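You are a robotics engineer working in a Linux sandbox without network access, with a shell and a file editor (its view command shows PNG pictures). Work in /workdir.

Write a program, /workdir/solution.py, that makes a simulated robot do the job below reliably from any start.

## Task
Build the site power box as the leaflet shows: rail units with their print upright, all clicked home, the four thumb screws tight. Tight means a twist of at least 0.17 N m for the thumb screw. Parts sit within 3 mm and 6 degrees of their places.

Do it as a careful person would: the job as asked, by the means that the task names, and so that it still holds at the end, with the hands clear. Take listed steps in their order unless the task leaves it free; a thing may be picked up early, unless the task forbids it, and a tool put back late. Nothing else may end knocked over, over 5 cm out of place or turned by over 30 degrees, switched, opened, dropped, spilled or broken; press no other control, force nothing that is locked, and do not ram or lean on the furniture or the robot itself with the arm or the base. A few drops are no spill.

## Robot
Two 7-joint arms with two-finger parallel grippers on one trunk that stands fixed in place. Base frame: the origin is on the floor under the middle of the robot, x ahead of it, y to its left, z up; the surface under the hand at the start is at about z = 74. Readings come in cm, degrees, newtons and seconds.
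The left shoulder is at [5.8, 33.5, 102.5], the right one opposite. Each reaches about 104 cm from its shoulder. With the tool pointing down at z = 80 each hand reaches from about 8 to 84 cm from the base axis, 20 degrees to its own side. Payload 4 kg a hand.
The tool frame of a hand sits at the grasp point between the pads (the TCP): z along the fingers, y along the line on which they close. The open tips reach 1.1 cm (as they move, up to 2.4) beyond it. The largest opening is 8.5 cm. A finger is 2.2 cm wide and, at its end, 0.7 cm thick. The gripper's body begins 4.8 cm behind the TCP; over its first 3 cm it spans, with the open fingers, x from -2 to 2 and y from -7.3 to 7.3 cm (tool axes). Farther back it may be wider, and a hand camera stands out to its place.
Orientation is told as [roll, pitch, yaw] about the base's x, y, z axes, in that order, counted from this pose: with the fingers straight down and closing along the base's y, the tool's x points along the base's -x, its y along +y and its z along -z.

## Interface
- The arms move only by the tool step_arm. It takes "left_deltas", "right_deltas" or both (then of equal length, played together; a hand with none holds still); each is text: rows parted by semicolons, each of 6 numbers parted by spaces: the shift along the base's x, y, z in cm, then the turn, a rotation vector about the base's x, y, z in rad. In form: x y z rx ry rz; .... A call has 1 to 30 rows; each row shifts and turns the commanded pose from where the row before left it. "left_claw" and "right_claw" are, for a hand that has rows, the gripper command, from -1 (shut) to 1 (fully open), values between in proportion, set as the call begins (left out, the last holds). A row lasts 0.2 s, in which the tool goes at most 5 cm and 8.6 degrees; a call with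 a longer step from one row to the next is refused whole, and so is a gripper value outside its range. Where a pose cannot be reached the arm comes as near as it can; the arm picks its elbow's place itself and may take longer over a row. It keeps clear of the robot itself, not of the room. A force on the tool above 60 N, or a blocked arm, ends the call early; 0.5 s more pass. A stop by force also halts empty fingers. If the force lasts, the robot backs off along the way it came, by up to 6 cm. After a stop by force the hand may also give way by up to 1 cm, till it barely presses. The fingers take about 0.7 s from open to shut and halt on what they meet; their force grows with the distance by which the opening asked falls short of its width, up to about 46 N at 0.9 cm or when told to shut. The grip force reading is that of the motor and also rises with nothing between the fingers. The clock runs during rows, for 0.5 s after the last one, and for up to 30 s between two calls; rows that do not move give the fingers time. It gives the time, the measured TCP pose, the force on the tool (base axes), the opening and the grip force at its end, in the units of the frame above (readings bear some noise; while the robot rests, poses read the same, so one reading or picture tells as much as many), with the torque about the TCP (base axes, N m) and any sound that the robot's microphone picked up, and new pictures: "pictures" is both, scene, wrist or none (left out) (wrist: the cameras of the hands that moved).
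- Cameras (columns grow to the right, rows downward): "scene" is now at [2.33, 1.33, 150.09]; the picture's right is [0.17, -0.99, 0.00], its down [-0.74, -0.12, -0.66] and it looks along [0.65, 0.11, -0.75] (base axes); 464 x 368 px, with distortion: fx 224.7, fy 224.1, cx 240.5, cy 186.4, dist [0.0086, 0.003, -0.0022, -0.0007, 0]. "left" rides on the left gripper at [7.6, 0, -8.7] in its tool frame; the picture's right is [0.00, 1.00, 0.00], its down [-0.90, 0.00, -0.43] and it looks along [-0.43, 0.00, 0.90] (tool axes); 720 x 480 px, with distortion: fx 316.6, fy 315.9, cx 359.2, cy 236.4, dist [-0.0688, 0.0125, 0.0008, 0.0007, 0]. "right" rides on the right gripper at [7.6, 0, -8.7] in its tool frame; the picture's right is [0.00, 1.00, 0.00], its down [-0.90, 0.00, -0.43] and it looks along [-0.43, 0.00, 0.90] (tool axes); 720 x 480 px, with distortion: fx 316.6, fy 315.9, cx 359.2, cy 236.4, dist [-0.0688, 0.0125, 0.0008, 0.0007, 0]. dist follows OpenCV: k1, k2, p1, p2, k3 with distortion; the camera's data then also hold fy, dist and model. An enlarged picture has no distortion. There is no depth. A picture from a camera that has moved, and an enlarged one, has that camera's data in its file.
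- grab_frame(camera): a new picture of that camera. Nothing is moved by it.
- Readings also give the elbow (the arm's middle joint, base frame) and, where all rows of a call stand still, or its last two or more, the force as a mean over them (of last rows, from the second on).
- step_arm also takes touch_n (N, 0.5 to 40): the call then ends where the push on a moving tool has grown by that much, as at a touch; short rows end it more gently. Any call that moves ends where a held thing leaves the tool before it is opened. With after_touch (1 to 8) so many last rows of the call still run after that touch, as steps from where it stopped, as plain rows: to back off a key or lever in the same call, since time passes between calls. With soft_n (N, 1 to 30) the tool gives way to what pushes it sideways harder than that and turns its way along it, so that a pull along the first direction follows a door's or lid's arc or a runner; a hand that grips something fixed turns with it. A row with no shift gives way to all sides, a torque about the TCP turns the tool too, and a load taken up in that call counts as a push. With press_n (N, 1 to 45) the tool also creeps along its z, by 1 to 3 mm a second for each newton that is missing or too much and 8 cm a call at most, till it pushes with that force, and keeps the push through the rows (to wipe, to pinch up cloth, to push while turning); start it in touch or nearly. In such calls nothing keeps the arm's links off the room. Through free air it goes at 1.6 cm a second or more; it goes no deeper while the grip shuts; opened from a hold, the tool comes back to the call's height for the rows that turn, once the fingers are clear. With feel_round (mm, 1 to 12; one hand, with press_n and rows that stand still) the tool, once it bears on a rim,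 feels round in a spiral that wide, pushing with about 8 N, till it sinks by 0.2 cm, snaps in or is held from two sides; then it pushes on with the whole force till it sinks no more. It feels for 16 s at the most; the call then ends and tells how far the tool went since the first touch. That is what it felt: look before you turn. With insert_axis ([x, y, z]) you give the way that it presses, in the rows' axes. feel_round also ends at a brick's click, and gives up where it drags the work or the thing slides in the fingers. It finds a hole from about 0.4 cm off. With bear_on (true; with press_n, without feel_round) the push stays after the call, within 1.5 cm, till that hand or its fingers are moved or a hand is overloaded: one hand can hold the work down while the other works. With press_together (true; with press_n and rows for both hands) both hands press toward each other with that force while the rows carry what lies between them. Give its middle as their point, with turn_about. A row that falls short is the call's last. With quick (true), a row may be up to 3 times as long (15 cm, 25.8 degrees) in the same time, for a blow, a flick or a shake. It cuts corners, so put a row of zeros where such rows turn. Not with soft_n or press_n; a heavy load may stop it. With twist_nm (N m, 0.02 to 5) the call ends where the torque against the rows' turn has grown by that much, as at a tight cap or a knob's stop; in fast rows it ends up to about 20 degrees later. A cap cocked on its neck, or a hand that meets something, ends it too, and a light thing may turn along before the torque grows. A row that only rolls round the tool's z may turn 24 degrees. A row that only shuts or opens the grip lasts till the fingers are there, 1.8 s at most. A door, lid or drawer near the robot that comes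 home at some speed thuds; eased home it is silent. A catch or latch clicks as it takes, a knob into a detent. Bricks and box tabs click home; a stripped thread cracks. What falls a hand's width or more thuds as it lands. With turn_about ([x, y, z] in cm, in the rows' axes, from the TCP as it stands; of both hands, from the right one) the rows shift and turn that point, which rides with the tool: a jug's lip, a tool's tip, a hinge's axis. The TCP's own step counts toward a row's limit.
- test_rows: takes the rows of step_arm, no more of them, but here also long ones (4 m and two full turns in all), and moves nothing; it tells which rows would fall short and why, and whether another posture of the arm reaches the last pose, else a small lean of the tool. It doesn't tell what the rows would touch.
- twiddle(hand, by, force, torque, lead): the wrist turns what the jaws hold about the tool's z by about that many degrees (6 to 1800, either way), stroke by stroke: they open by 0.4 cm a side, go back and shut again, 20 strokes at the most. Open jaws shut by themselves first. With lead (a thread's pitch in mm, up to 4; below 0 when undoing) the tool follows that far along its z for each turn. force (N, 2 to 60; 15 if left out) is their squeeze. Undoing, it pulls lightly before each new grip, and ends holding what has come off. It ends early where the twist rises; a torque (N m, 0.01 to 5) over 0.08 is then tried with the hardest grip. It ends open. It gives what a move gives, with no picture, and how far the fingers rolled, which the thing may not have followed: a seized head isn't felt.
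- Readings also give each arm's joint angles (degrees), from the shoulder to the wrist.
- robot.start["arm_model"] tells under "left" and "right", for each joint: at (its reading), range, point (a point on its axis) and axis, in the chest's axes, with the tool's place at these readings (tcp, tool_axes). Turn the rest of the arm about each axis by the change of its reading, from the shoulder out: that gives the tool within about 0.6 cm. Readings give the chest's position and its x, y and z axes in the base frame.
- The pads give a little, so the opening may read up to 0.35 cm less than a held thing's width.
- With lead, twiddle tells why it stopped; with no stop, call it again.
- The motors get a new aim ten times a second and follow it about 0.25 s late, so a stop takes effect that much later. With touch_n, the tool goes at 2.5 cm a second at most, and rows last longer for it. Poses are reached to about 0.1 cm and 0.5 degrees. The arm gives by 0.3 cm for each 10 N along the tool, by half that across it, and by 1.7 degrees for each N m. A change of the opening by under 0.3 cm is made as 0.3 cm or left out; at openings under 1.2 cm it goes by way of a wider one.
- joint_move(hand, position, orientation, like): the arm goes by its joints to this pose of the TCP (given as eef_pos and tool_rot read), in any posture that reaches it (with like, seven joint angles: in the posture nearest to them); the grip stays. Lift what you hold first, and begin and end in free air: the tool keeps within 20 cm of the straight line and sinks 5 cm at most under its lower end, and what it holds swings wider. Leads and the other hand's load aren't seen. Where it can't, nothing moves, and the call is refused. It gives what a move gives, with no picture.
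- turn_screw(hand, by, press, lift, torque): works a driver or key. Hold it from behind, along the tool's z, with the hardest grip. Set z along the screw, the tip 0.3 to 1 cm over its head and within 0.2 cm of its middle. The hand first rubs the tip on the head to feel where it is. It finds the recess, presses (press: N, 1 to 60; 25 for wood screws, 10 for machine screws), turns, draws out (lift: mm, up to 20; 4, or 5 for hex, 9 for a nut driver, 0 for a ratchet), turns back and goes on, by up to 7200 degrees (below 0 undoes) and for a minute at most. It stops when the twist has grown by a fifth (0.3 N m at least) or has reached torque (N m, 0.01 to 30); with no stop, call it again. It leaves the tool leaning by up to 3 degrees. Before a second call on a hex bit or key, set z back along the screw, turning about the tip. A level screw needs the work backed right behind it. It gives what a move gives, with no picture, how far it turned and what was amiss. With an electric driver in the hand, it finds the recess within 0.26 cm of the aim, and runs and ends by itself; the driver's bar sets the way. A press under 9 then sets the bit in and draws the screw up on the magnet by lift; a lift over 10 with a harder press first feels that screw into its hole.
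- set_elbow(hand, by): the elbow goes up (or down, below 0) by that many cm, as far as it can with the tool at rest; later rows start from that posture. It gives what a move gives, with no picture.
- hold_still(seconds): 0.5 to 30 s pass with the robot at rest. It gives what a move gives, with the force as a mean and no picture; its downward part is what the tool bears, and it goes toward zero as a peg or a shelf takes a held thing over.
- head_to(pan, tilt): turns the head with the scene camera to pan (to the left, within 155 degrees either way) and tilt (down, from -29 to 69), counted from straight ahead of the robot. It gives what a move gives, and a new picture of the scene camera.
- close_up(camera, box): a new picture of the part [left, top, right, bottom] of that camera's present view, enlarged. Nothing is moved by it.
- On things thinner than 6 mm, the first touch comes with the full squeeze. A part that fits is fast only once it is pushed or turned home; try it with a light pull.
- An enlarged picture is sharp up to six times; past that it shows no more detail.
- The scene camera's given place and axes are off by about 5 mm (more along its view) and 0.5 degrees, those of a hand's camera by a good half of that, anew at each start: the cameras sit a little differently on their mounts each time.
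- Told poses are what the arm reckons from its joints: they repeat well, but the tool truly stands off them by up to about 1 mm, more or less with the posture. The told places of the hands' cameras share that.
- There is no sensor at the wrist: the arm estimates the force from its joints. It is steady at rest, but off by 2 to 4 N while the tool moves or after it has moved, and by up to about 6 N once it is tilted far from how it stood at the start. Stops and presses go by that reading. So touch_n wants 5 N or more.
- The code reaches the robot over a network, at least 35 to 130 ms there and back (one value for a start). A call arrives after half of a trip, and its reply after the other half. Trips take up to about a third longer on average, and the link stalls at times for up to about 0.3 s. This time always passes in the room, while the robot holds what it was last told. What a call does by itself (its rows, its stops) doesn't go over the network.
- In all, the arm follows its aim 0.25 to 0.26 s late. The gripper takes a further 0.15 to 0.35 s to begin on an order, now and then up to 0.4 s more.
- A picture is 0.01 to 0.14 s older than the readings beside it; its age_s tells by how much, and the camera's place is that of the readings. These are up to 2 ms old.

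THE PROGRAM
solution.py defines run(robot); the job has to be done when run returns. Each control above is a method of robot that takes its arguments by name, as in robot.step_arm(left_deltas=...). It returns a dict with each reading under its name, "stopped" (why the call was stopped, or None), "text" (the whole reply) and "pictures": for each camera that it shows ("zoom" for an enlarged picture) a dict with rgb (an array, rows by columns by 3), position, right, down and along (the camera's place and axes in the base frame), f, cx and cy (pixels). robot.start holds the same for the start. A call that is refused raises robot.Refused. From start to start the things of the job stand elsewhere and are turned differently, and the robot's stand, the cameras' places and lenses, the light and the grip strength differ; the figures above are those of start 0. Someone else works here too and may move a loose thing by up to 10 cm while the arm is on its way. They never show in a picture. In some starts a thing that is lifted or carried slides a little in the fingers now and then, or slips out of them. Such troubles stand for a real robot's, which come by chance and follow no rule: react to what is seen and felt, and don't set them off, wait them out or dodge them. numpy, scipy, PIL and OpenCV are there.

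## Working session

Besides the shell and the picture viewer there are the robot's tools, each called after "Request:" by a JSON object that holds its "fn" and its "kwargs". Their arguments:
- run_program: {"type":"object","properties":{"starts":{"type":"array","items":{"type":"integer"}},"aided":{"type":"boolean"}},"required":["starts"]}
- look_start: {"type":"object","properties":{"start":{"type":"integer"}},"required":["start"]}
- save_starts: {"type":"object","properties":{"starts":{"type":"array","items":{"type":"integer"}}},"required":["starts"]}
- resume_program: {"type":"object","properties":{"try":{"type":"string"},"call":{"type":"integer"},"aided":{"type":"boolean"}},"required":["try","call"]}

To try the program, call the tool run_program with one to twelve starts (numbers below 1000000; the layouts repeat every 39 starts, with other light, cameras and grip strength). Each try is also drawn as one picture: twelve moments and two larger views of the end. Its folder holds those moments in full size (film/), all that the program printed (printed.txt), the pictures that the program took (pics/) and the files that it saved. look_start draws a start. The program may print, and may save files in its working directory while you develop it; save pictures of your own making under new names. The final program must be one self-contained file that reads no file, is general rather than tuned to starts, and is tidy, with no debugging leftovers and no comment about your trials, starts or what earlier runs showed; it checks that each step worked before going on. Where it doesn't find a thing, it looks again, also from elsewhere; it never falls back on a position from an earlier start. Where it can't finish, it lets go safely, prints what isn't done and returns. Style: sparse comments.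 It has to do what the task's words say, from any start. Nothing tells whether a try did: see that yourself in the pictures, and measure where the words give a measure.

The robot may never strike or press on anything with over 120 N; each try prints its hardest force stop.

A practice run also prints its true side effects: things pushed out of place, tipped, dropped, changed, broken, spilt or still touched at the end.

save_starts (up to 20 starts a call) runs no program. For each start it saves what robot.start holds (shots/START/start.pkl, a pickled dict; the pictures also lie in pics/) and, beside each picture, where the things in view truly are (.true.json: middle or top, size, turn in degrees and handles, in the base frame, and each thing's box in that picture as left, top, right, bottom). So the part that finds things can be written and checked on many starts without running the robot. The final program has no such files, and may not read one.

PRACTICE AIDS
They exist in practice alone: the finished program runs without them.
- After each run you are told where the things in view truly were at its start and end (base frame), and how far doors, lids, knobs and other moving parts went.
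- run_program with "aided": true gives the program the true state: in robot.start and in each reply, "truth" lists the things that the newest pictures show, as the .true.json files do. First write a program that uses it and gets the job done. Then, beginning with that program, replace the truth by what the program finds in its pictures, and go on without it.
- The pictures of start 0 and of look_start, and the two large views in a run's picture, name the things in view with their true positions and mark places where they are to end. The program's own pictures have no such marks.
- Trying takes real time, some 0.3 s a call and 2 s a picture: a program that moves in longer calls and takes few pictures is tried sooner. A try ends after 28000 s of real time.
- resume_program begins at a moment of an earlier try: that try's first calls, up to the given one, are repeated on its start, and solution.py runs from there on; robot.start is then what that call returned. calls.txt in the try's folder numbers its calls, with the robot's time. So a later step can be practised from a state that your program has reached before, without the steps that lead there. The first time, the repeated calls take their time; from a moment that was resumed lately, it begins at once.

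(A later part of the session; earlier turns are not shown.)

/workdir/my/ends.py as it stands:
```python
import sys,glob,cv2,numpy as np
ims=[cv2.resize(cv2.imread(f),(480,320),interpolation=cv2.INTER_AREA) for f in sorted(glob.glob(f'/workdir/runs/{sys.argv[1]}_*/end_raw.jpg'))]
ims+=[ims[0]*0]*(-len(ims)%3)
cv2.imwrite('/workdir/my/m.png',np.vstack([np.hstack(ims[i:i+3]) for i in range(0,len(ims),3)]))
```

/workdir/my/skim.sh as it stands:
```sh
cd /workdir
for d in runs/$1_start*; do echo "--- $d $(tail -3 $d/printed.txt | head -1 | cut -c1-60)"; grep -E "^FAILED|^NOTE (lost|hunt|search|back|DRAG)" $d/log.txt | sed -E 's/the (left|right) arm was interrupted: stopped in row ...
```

Request:
{"fn": "run_program", "kwargs": {"starts": [351,352,353,354,356,358,359,361], "aided": false}}

```text
start 351: the program ran to its end; ended at 1856 s after 870 calls; force stops 0; side effects: none; picture: runs/035_start351/film.png
truly, at the start (base frame, cm): power box case middle [70.0, 15.0, 76.7], turned -90.0 degrees; copper busbar middle [52.7, 13.7, 75.4], turned 83.0 degrees; cable gland middle [52.0, 28.7, 75.7], turned 169.0 degrees; power box cover middle [86.4, 46.8, 76.2], turned -172.0 degrees; main switch middle [74.4, -8.1, 75.8], turned -46.0 degrees; earth leakage trip middle [83.4, 14.9, 75.8], turned 1.0 degrees; surge arrester middle [58.8, -15.2, 74.9], turned -180.0 degrees; supply lamp middle [87.0, -31.3, 74.9], turned -43.0 degrees; circuit breaker middle [66.1, -14.2, 74.9], turned 6.0 degrees; circuit breaker middle [48.6, -26.8, 74.9], turned -5.0 degrees; circuit breaker middle [88.4, -20.2, 74.9], turned -143.0 degrees; neutral block middle [62.3, -23.8, 77.0], turned -72.0 degrees; earth block middle [73.4, -28.8, 74.9], turned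 176.0 degrees; yellow site outlet middle [59.1, -4.9, 77.9], turned -75.0 degrees; blue site outlet middle [50.2, -11.9, 76.6], turned 9.0 degrees; blue site outlet middle [56.6, -35.8, 76.6], turned 2.0 degrees
truly, at the end (base frame, cm): power box case middle [69.9, 15.1, 76.7], turned -90.0 degrees; copper busbar middle [69.3, 15.1, 76.0], turned -90.0 degrees; cable gland middle [70.0, 29.3, 77.7], turned 90.0 degrees; power box cover middle [69.9, 15.0, 81.0], turned -90.0 degrees; main switch middle [74.1, 24.8, 78.0], turned -90.0 degrees; earth leakage trip middle [74.1, 20.8, 78.0], turned -90.0 degrees; surge arrester middle [74.1, 17.7, 77.6], turned -90.0 degrees; supply lamp middle [74.1, 15.5, 77.6], turned -90.0 degrees; circuit breaker middle [74.2, 13.3, 78.0], turned -90.0 degrees; circuit breaker middle [74.2, 8.9, 78.0], turned -90.0 degrees; circuit breaker middle [74.2, 11.1, 78.0], turned -90.0 degrees; neutral block middle [74.2, 6.7, 77.6], turned -90.0 degrees; earth block middle [74.2, 4.5, 77.6], turned -90.0 degrees; yellow site outlet middle [64.5, 22.6, 78.5], turned -90.0 degrees; blue site outlet middle [64.5, 15.0, 78.5], turned -90.0 degrees; blue site outlet middle [64.6, 7.4, 78.5], turned -90.0 degrees
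The power box is built.
calls 867 cpu 236 real 2821
calls 870 cpu 236 real 2826

start 352: the program ran to its end; ended at 1548 s after 746 calls; force stops 0; side effects: none; picture: runs/035_start352/film.png
truly, at the start (base frame, cm): power box case middle [58.5, 6.5, 76.7], turned -93.0 degrees; copper busbar middle [40.0, 5.0, 75.4], turned -90.0 degrees; cable gland middle [40.6, 16.8, 75.7], turned -126.0 degrees; power box cover middle [70.5, 50.6, 76.2], turned -100.0 degrees; main switch middle [75.3, -7.9, 75.8], turned -178.0 degrees; earth leakage trip middle [76.8, -19.6, 75.8], turned 16.0 degrees; surge arrester middle [68.3, -31.3, 74.9], turned -124.0 degrees; supply lamp middle [53.9, -34.4, 74.9], turned 83.0 degrees; circuit breaker middle [35.3, -8.0, 74.9], turned -179.0 degrees; circuit breaker middle [82.4, -34.8, 74.9], turned 133.0 degrees; circuit breaker middle [49.0, -48.5, 74.9], turned 111.0 degrees; neutral block middle [59.1, -14.7, 74.9], turned -84.0 degrees; earth block middle [68.4, -44.8, 74.9], turned 125.0 degrees; yellow site outlet middle [45.7, -14.1, 76.6], turned 176.0 degrees; blue site outlet middle [47.2, -22.4, 77.9], turned -83.0 degrees; blue site outlet middle [56.2, -23.9, 76.6], turned 135.0 degrees
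truly, at the end (base frame, cm): power box case middle [58.6, 6.6, 76.7], turned -93.0 degrees; copper busbar middle [57.9, 6.7, 76.0], turned 87.0 degrees; cable gland middle [59.4, 20.9, 77.7], turned -93.0 degrees; power box cover middle [58.6, 6.6, 81.0], turned -93.0 degrees; main switch middle [63.3, 16.1, 78.0], turned -93.0 degrees; earth leakage trip middle [63.1, 12.1, 78.0], turned -93.0 degrees; surge arrester middle [62.9, 9.0, 77.6], turned -93.0 degrees; supply lamp middle [62.8, 6.8, 77.6], turned -93.0 degrees; circuit breaker middle [62.5, 0.2, 78.0], turned -93.0 degrees; circuit breaker middle [62.7, 4.6, 78.0], turned -93.0 degrees; circuit breaker middle [62.6, 2.4, 78.0], turned -93.0 degrees; neutral block middle [62.3, -2.0, 77.6], turned -93.0 degrees; earth block middle [62.2, -4.2, 77.6], turned -93.0 degrees; yellow site outlet middle [53.6, 14.5, 78.5], turned -93.0 degrees; blue site outlet middle [53.2, 6.9, 78.5], turned -93.0 degrees; blue site outlet middle [52.8, -0.7, 78.5], turned -93.0 degrees
The power box is built.
calls 743 cpu 221 real 2424
calls 746 cpu 222 real 2430

start 353: the program ran to its end; ended at 1745 s after 797 calls; force stops 0; side effects: none; picture: runs/035_start353/film.png
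truly, at the start (base frame, cm): power box case middle [55.9, -3.2, 76.7], turned -89.0 degrees; copper busbar middle [33.4, -30.3, 75.4], turned 92.0 degrees; cable gland middle [33.4, 3.8, 75.7], turned 146.0 degrees; power box cover middle [65.1, 34.9, 76.2], turned -161.0 degrees; main switch middle [57.8, -53.6, 75.8], turned -80.0 degrees; earth leakage trip middle [73.9, -32.1, 75.8], turned -97.0 degrees; surge arrester middle [67.7, -39.3, 77.0], turned -103.0 degrees; supply lamp middle [69.6, -48.4, 74.9], turned -170.0 degrees; circuit breaker middle [37.3, -54.0, 74.9], turned -20.0 degrees; circuit breaker middle [61.0, -24.5, 74.9], turned 97.0 degrees; circuit breaker middle [52.4, -30.2, 74.9], turned 45.0 degrees; neutral block middle [55.2, -40.4, 77.0], turned -69.0 degrees; earth block middle [46.9, -50.6, 74.9], turned -176.0 degrees; yellow site outlet middle [41.5, -21.4, 76.6], turned -20.0 degrees; blue site outlet middle [35.0, -11.0, 76.6], turned -65.0 degrees; blue site outlet middle [39.9, -37.8, 76.6], turned -85.0 degrees
truly, at the end (base frame, cm): power box case middle [56.0, -3.2, 76.7], turned -89.0 degrees; copper busbar middle [55.3, -3.2, 76.0], turned 91.0 degrees; cable gland middle [55.8, 11.1, 77.7], turned 91.0 degrees; power box cover middle [56.0, -3.2, 81.0], turned -89.0 degrees; main switch middle [60.1, 6.6, 78.0], turned -89.0 degrees; earth leakage trip middle [60.1, 2.6, 78.0], turned -89.0 degrees; surge arrester middle [60.2, -0.5, 77.6], turned -89.0 degrees; supply lamp middle [60.2, -2.7, 77.6], turned -89.0 degrees; circuit breaker middle [60.2, -7.1, 78.0], turned -89.0 degrees; circuit breaker middle [60.2, -4.9, 78.0], turned -89.0 degrees; circuit breaker middle [60.3, -9.3, 78.0], turned -89.0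 degrees; neutral block middle [60.3, -11.5, 77.6], turned -89.0 degrees; earth block middle [60.3, -13.7, 77.6], turned -89.0 degrees; yellow site outlet middle [50.5, 4.4, 78.5], turned -89.0 degrees; blue site outlet middle [50.6, -3.2, 78.5], turned -89.0 degrees; blue site outlet middle [50.7, -10.8, 78.5], turned -89.0 degrees
The power box is built.
calls 794 cpu 280 real 2819
calls 797 cpu 281 real 2825

start 354: the program ran to its end; ended at 1782 s after 834 calls; force stops 0; side effects: none; picture: runs/035_start354/film.png
truly, at the start (base frame, cm): power box case middle [62.7, 13.6, 76.7], turned -90.0 degrees; copper busbar middle [38.5, 6.7, 75.4], turned 61.0 degrees; cable gland middle [48.5, 24.1, 75.7], turned -86.0 degrees; power box cover middle [64.5, 49.9, 76.2], turned 83.0 degrees; main switch middle [66.5, -5.5, 77.4], turned -80.0 degrees; earth leakage trip middle [73.8, -35.0, 75.8], turned 54.0 degrees; surge arrester middle [70.9, -23.1, 74.9], turned -15.0 degrees; supply lamp middle [60.4, -31.6, 74.9], turned 147.0 degrees; circuit breaker middle [55.8, -6.5, 77.4], turned -98.0 degrees; circuit breaker middle [51.5, -43.5, 74.9], turned 104.0 degrees; circuit breaker middle [80.8, -36.1, 74.9], turned 7.0 degrees; neutral block middle [56.2, -15.0, 74.9], turned 21.0 degrees; earth block middle [49.6, -30.5, 74.9], turned 27.0 degrees; yellow site outlet middle [42.3, -7.8, 76.6], turned 74.0 degrees; blue site outlet middle [43.5, -18.0, 76.6], turned 147.0 degrees; blue site outlet middle [38.8, -33.8, 76.6], turned -64.0 degrees
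truly, at the end (base frame, cm): power box case middle [62.8, 13.7, 76.7], turned -89.0 degrees; copper busbar middle [62.1, 13.8, 76.0], turned -89.0 degrees; cable gland middle [62.7, 28.0, 77.7], turned -89.0 degrees; power box cover middle [62.8, 13.7, 81.0], turned -89.0 degrees; main switch middle [66.9, 23.5, 78.0], turned -89.0 degrees; earth leakage trip middle [67.0, 19.5, 78.0], turned -89.0 degrees; surge arrester middle [67.0, 16.4, 77.6], turned -89.0 degrees; supply lamp middle [67.0, 14.2, 77.6], turned -89.0 degrees; circuit breaker middle [67.0, 12.0, 78.0], turned -89.0 degrees; circuit breaker middle [67.1, 9.8, 78.0], turned -89.0 degrees; circuit breaker middle [67.1, 7.6, 78.0], turned -89.0 degrees; neutral block middle [67.1, 5.4, 77.6], turned -90.0 degrees; earth block middle [67.1, 3.2, 77.6], turned -89.0 degrees; yellow site outlet middle [57.3, 21.3, 78.5], turned -90.0 degrees; blue site outlet middle [57.4, 13.7, 78.5], turned -89.0 degrees; blue site outlet middle [57.5, 6.1, 78.5], turned -90.0 degrees
The power box is built.
calls 831 cpu 225 real 2733
calls 834 cpu 226 real 2738

start 356: the program ran to its end; ended at 1804 s after 847 calls; force stops 0; side effects: none; picture: runs/035_start356/film.png
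truly, at the start (base frame, cm): power box case middle [65.0, 10.0, 76.7], turned -90.0 degrees; copper busbar middle [47.9, 18.5, 75.4], turned 50.0 degrees; cable gland middle [52.7, 33.4, 75.7], turned 149.0 degrees; power box cover middle [73.7, 51.6, 76.2], turned -167.0 degrees; main switch middle [80.5, -41.0, 75.8], turned -122.0 degrees; earth leakage trip middle [69.2, -19.4, 75.8], turned 66.0 degrees; surge arrester middle [83.2, -22.1, 74.9], turned 64.0 degrees; supply lamp middle [72.6, -31.2, 77.0], turned -105.0 degrees; circuit breaker middle [63.9, -8.6, 77.4], turned -107.0 degrees; circuit breaker middle [61.4, -38.7, 74.9], turned -123.0 degrees; circuit breaker middle [80.6, -10.5, 74.9], turned -21.0 degrees; neutral block middle [57.8, -15.5, 74.9], turned -100.0 degrees; earth block middle [58.2, -24.1, 74.9], turned 101.0 degrees; yellow site outlet middle [46.1, -11.3, 76.6], turned -41.0 degrees; blue site outlet middle [46.7, -41.2, 76.6], turned 44.0 degrees; blue site outlet middle [46.2, -27.6, 76.6], turned -143.0 degrees
truly, at the end (base frame, cm): power box case middle [65.1, 10.1, 76.7], turned -90.0 degrees; copper busbar middle [64.3, 10.2, 76.0], turned -90.0 degrees; cable gland middle [65.2, 24.5, 77.7], turned 90.0 degrees; power box cover middle [65.1, 10.2, 81.0], turned -90.0 degrees; main switch middle [69.3, 19.8, 78.0], turned -90.0 degrees; earth leakage trip middle [69.3, 15.8, 78.0], turned -90.0 degrees; surge arrester middle [69.3, 12.7, 77.6], turned -90.0 degrees; supply lamp middle [69.3, 10.5, 77.6], turned -91.0 degrees; circuit breaker middle [69.2, 8.3, 78.0], turned -90.0 degrees; circuit breaker middle [69.2, 6.1, 78.0], turned -90.0 degrees; circuit breaker middle [69.2, 3.9, 78.0], turned -90.0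 degrees; neutral block middle [69.2, 1.7, 77.6], turned -90.0 degrees; earth block middle [69.2, -0.5, 77.6], turned -90.0 degrees; yellow site outlet middle [59.7, 17.7, 78.5], turned -90.0 degrees; blue site outlet middle [59.6, 2.5, 78.5], turned -90.0 degrees; blue site outlet middle [59.7, 10.1, 78.5], turned -90.0 degrees
The power box is built.
calls 844 cpu 253 real 2746
calls 847 cpu 253 real 2751

start 358: the program ran to its end; ended at 1690 s after 826 calls; force stops 0; side effects: none; picture: runs/035_start358/film.png
truly, at the start (base frame, cm): power box case middle [56.7, -3.0, 76.7], turned -85.0 degrees; copper busbar middle [34.6, -5.6, 75.4], turned -89.0 degrees; cable gland middle [33.0, 13.9, 75.7], turned 178.0 degrees; power box cover middle [58.7, 31.0, 76.2], turned 3.0 degrees; main switch middle [65.3, -24.3, 75.8], turned 64.0 degrees; earth leakage trip middle [49.5, -37.1, 75.8], turned 64.0 degrees; surge arrester middle [66.3, -54.1, 74.9], turned -112.0 degrees; supply lamp middle [59.4, -33.8, 74.9], turned -162.0 degrees; circuit breaker middle [50.7, -26.2, 77.4], turned -84.0 degrees; circuit breaker middle [68.4, -33.5, 74.9], turned -88.0 degrees; circuit breaker middle [36.1, -41.2, 74.9], turned 160.0 degrees; neutral block middle [65.3, -43.0, 74.9], turned 95.0 degrees; earth block middle [41.0, -25.2, 74.9], turned -180.0 degrees; yellow site outlet middle [32.8, -22.9, 76.6], turned -103.0 degrees; blue site outlet middle [36.0, -52.9, 76.6], turned -92.0 degrees; blue site outlet middle [46.3, -56.8, 76.6], turned -73.0 degrees
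truly, at the end (base frame, cm): power box case middle [56.9, -2.9, 76.7], turned -86.0 degrees; copper busbar middle [56.1, -3.0, 76.0], turned 94.0 degrees; cable gland middle [55.9, 11.3, 77.7], turned 94.0 degrees; power box cover middle [56.9, -3.0, 81.0], turned -86.0 degrees; main switch middle [60.3, 7.1, 78.0], turned -86.0 degrees; earth leakage trip middle [60.6, 3.1, 78.0], turned -86.0 degrees; surge arrester middle [60.9, 0.0, 77.6], turned -86.0 degrees; supply lamp middle [61.0, -2.2, 77.6], turned -86.0 degrees; circuit breaker middle [61.2, -4.4, 78.0], turned -86.0 degrees; circuit breaker middle [61.3, -6.6, 78.0], turned -86.0 degrees; circuit breaker middle [61.5, -8.8, 78.0], turned -86.0 degrees; neutral block middle [61.7, -11.0, 77.6], turned -86.0 degrees; earth block middle [61.8, -13.2, 77.6], turned -86.0 degrees; yellow site outlet middle [50.9, 4.2, 78.5], turned -86.0 degrees; blue site outlet middle [52.0, -10.9, 78.5], turned -86.0 degrees; blue site outlet middle [51.5, -3.3, 78.5], turned -85.0 degrees
The power box is built.
calls 823 cpu 245 real 2763
calls 826 cpu 245 real 2769

start 359: the program ran to its end; ended at 2053 s after 997 calls; force stops 0; side effects: none; picture: runs/035_start359/film.png
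truly, at the start (base frame, cm): power box case middle [54.3, 15.2, 76.7], turned -90.0 degrees; copper busbar middle [37.3, 6.5, 75.4], turned 94.0 degrees; cable gland middle [35.9, 36.7, 75.7], turned 95.0 degrees; power box cover middle [68.8, 58.4, 76.2], turned 143.0 degrees; main switch middle [69.0, 22.6, 75.8], turned -142.0 degrees; earth leakage trip middle [74.8, -18.1, 75.8], turned 20.0 degrees; surge arrester middle [66.7, -6.4, 74.9], turned -36.0 degrees; supply lamp middle [57.0, -27.3, 74.9], turned -172.0 degrees; circuit breaker middle [42.4, -19.7, 74.9], turned 117.0 degrees; circuit breaker middle [42.0, -12.5, 74.9], turned 95.0 degrees; circuit breaker middle [54.4, -12.5, 74.9], turned 174.0 degrees; neutral block middle [74.5, -29.5, 74.9], turned -163.0 degrees; earth block middle [46.6, -27.7, 74.9], turned 82.0 degrees; yellow site outlet middle [44.7, -4.4, 76.6], turned -10.0 degrees; blue site outlet middle [46.6, -36.6, 76.6], turned 0.0 degrees; blue site outlet middle [36.5, -30.5, 76.6], turned -23.0 degrees
truly, at the end (base frame, cm): power box case middle [54.4, 15.3, 76.7], turned -90.0 degrees; copper busbar middle [53.7, 15.3, 76.0], turned -90.0 degrees; cable gland middle [54.3, 29.6, 77.7], turned 90.0 degrees; power box cover middle [54.4, 15.3, 81.0], turned -90.0 degrees; main switch middle [58.5, 25.0, 78.0], turned -90.0 degrees; earth leakage trip middle [58.5, 21.0, 78.0], turned -90.0 degrees; surge arrester middle [58.6, 17.9, 77.6], turned -89.0 degrees; supply lamp middle [58.6, 15.7, 77.6], turned -90.0 degrees; circuit breaker middle [58.6, 11.3, 78.0], turned -90.0 degrees; circuit breaker middle [58.6, 13.5, 78.0], turned -90.0 degrees; circuit breaker middle [58.6, 9.1, 78.0], turned -89.0 degrees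; neutral block middle [58.6, 6.9, 77.6], turned -89.0 degrees; earth block middle [58.7, 4.7, 77.6], turned -90.0 degrees; yellow site outlet middle [48.9, 22.9, 78.5], turned -89.0 degrees; blue site outlet middle [49.0, 15.3, 78.5], turned -90.0 degrees; blue site outlet middle [49.0, 7.7, 78.5], turned -90.0 degrees
The power box is built.
calls 988 cpu 291 real 3097
calls 991 cpu 292 real 3102

start 361: the program ran to its end; ended at 1712 s after 795 calls; force stops 0; side effects: none; picture: runs/035_start361/film.png
truly, at the start (base frame, cm): power box case middle [60.1, 1.6, 76.7], turned 91.0 degrees; copper busbar middle [33.7, 0.7, 75.4], turned 104.0 degrees; cable gland middle [35.3, 43.6, 75.7], turned 8.0 degrees; power box cover middle [58.3, 41.7, 76.2], turned 87.0 degrees; main switch middle [35.8, -29.5, 75.8], turned 176.0 degrees; earth leakage trip middle [36.1, -19.6, 75.8], turned 86.0 degrees; surge arrester middle [71.0, -49.8, 74.9], turned 167.0 degrees; supply lamp middle [65.0, -35.8, 74.9], turned -171.0 degrees; circuit breaker middle [53.2, -16.7, 77.4], turned -85.0 degrees; circuit breaker middle [61.8, -26.8, 77.4], turned -61.0 degrees; circuit breaker middle [49.3, -55.2, 74.9], turned -12.0 degrees; neutral block middle [54.7, -36.1, 74.9], turned 13.0 degrees; earth block middle [73.9, -18.5, 74.9], turned -75.0 degrees; yellow site outlet middle [45.8, -31.8, 76.6], turned -78.0 degrees; blue site outlet middle [38.8, -46.0, 76.6], turned -4.0 degrees; blue site outlet middle [35.7, -38.7, 77.9], turned -92.0 degrees
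truly, at the end (base frame, cm): power box case middle [60.2, 1.7, 76.7], turned 90.0 degrees; copper busbar middle [60.9, 1.7, 76.0], turned 90.0 degrees; cable gland middle [60.4, -12.6, 77.7], turned 90.0 degrees; power box cover middle [60.3, 1.7, 81.0], turned 90.0 degrees; main switch middle [56.1, -8.0, 78.1], turned 90.0 degrees; earth leakage trip middle [56.1, -4.0, 78.0], turned 90.0 degrees; surge arrester middle [56.0, -0.9, 77.6], turned 90.0 degrees; supply lamp middle [56.0, 1.3, 77.6], turned 90.0 degrees; circuit breaker middle [56.0, 3.5, 78.0], turned 90.0 degrees; circuit breaker middle [56.0, 5.7, 78.0], turned 91.0 degrees; circuit breaker middle [56.0, 7.9, 78.0], turned 90.0 degrees; neutral block middle [56.0, 10.1, 77.6], turned 90.0 degrees; earth block middle [56.0, 12.3, 77.6], turned 90.0 degrees; yellow site outlet middle [65.7, -5.9, 78.5], turned 91.0 degrees; blue site outlet middle [65.6, 9.3, 78.5], turned 90.0 degrees; blue site outlet middle [65.6, 1.7, 78.5], turned 90.0 degrees
The power box is built.
calls 792 cpu 228 real 2701
calls 795 cpu 229 real 2707
```

```bash
cd /workdir; bash my/skim.sh 035; python my/ends.py 035
```

```text
--- runs/035_start351 The power box is built.

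p.03 p.11 p.16 p.15 p.14 p.01 p.14 p.13 p.17 p.09 p.07 p.08 p.09 p.13 p.10 g.05 p.01 g.03 p.01 g.18 p.00 g-.06 p-.02 p-.01 
--- runs/035_start352 The power box is built.

p.00 p.08 p.09 p.13 p.11 p.11 p.15 p.12 p.13 p.09 p.07 p.08 p.06 p.10 p.07 g.01 p.02 g.04 p.00 g.10 p.03 g.13 p-.03 p.08 
--- runs/035_start353 The power box is built.
!DROP|lost@347 cover 0.92|search@350 cover:0.96[64 30 76]|hunt@354 cover 0.95/2.47 [64.4 29.7 76.2] z[0. 0. 1.]  12s|lost@361 cover 0.92|!the fingers did not close on the cover |search@363 cover:0.94[62 35 76]|hunt@367 cover 0.93/2.37 [62.  35.5 76.2] z[0. 0. 1.]  13s|!DROP|lost@677 thumb 0.86|search@680 thumb:0.58[52 14 75]|hunt@684 thumb 0.77/1.11 [51.8 14.  74.8] z[-1.   0.   0.3]  5s|DRAG thumb screw left t0 [50.36 13.08 74.26] t72 h34 -> [50.31 16.08 74.26]|lost@690 thumb 0.90|back@692 thumb 0.88|
p.14 p.04 p.12 p.11 p-.01 p.16 p.09 p.10 p.12 p.14 p.10 p.08 p.36 p.07 p-.03 g-.04 p.79 p.03 g.02 p.25 p.83 p.83 p.02 g.05 p-.00 g.01 p.00 p.01 
--- runs/035_start354 The power box is built.
lost@34 windo 0.00|back@41 windo 0.70|
p-.02 p-.06 p.12 p.10 p.04 p.07 p.13 p.11 p.10 p-.03 p.08 p.07 p.09 p.07 p.02 g.02 p.04 g.09 p-.01 g.12 p.01 g.13 p.01 p.02 
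--- runs/035_start356 The power box is built.
lost@73 main  0.96|!the fingers did not close on the main switch |search@75 main :0.85[50 35 77]|hunt@80 main  0.89/1.43 [49.9 34.8 77.4] z[0. 0. 1.]  6s|
p.00 p-.02 p.14 p.13 p.17 p.11 p.13 p.13 p.14 p.10 p-.01 p.09 p.06 p.09 p.07 g.07 p-.01 g.10 p.00 g.09 p.79 p.78 p.00 g.08 p-.01 p.08 
--- runs/035_start358 The power box is built.
!DROP|lost@705 thumb 0.81|search@708 thumb:0.86[41  4 75]|hunt@713 thumb 0.78/1.46 [40.5  4.2 75.1] z[-1.  0.  0.]  5s|
p-.05 p-.01 p.12 p.18 p.06 p-.07 p.13 p-.03 p.15 p.07 p.09 p.07 p.09 p.05 p.00 g.09 p.35 p.37 p.79 p-.00 g-.07 p.39 p.72 p.79 p-.02 g.07 p.01 g.05 p-.01 p-.02 
--- runs/035_start359 The power box is built.
!DROP|lost@141 surge 0.84|search@144 surge:0.90[68 -5 75]|hunt@148 surge 0.96/2.23 [67.7 -4.9 74.9] z[-1.  0.  0.]  5s|!DROP|lost@185 surge 0.96|search@188 surge:0.90[72  3 75]|hunt@193 surge 0.94/2.27 [71.6  3.3 74.9] z[1. 0. 0.]  5s|!DROP|lost@203 surge 0.98|search@206 surge:0.90[69  5 75]|hunt@212 surge 0.86/2.19 [69.2  5.5 74.9] z[-1.  0.  0.]  5s|!the surge arrester has slid in the fingers |!DROP|lost@457 blue  0.89|search@460 blue :0.92[ 54 -26  77]|hunt@465 blue  0.88/1.29 [ 53.7 -26.1  76.6] z[1.  0.  0.2]  6s|
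p-.09 p.07 p.13 p.12 p.11 p.06 p.10 p.10 p.10 p.05 p.09 p.03 p.04 p.05 p.05 g-.35 p.76 p.34 p.80 p-.45 g-.55 p.36 p.78 p.77 p.77 p.77 p.76 p.79 g-.26 p.03 g.02 p-.02 g.09 p.07 g-.02 p.03 p.05 
--- runs/035_start361 The power box is built.
!DROP|lost@79 main  0.86|search@84 main :0.72[ 60 -43  76]|hunt@86 main  0.86/1.67 [ 60.2 -42.7  75.8] z[1. 0. 0.]  5s|!DROP|lost@220 circu 0.64|search@223 circu:0.78[ 50 -52  75]|hunt@227 circu 0.88/2.15 [ 50.2 -52.4  74.9] z[1. 0. 0.]  5s|
p.01 p.07 p.09 p.05 p.08 p.08 p.07 p.05 p.03 p.08 p.04 p.07 p.10 p.05 p.02 g-.15 p-.00 g-.02 p-.04 g.05 p.00 g.12 p.80 p.34 p.80 p.77 p.80 p.80 p.76 g.08 p.78 p.12 p.23 p.18 p.03 
```

View /workdir/my/m.png

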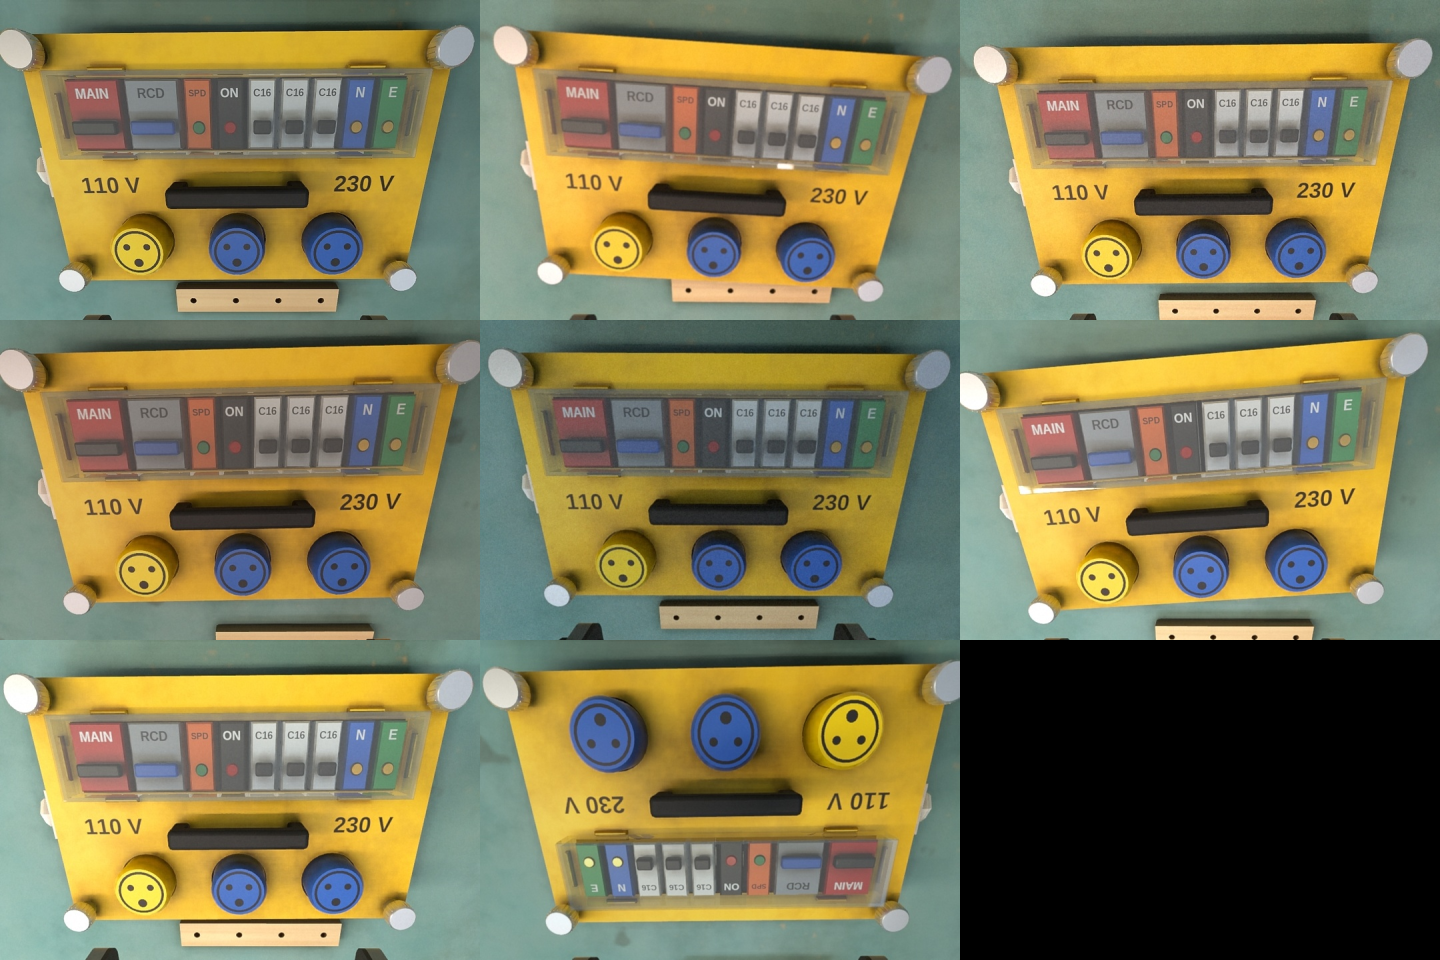

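```bash
cd /workdir && cat my/build.sh && cp solution.py my/solution_dbg_035.py && bash my/build.sh && wc -l solution.py && grep -n "log(\|\.merit\|\.score\|#D\|open(\|pickle\|truth\|imwrite\|\.save" solution.py; python -m pyflakes solution.py 2>&1 | head -30
```

```text
cd /workdir
if [ $# -eq 0 ]; then cat src/*.py | grep -v '  #D$' > solution.py; else cat src/*.py "$@" > solution.py; fi
python -c "import ast;ast.parse(open('solution.py').read())"
2340 solution.py
576:        hue = np.log(pixels[:, 1:] / pixels[:, :1])
945:                gains[m] = np.log((own + 0.1) / (usual + 0.1))
994:            scores = self.scores(poses) - 2 * np.clip(sunk - 0.3, 0, 1).mean(1) - 0.1 * np.maximum(-0.3 - sunk.max(1), 0)
1019:    light = np.log(cv2.remap(np.asarray(shot["rgb"]), np.float32(pixels.reshape(len(xs), len(ys), 2)), None, cv2.INTER_LINEAR) + 5.0)
1076:        leaflet.pose = poses[np.concatenate([evidence.scores(part, 1500) for part in np.array_split(poses, 10)]).argmax()]
1134:            merit, hints, points = judge(guess, pictures, known), evidence.scores(guess.pose[None], 1000)[0], apply(guess.pose, skin)
python3.13: No module named pyflakes
```

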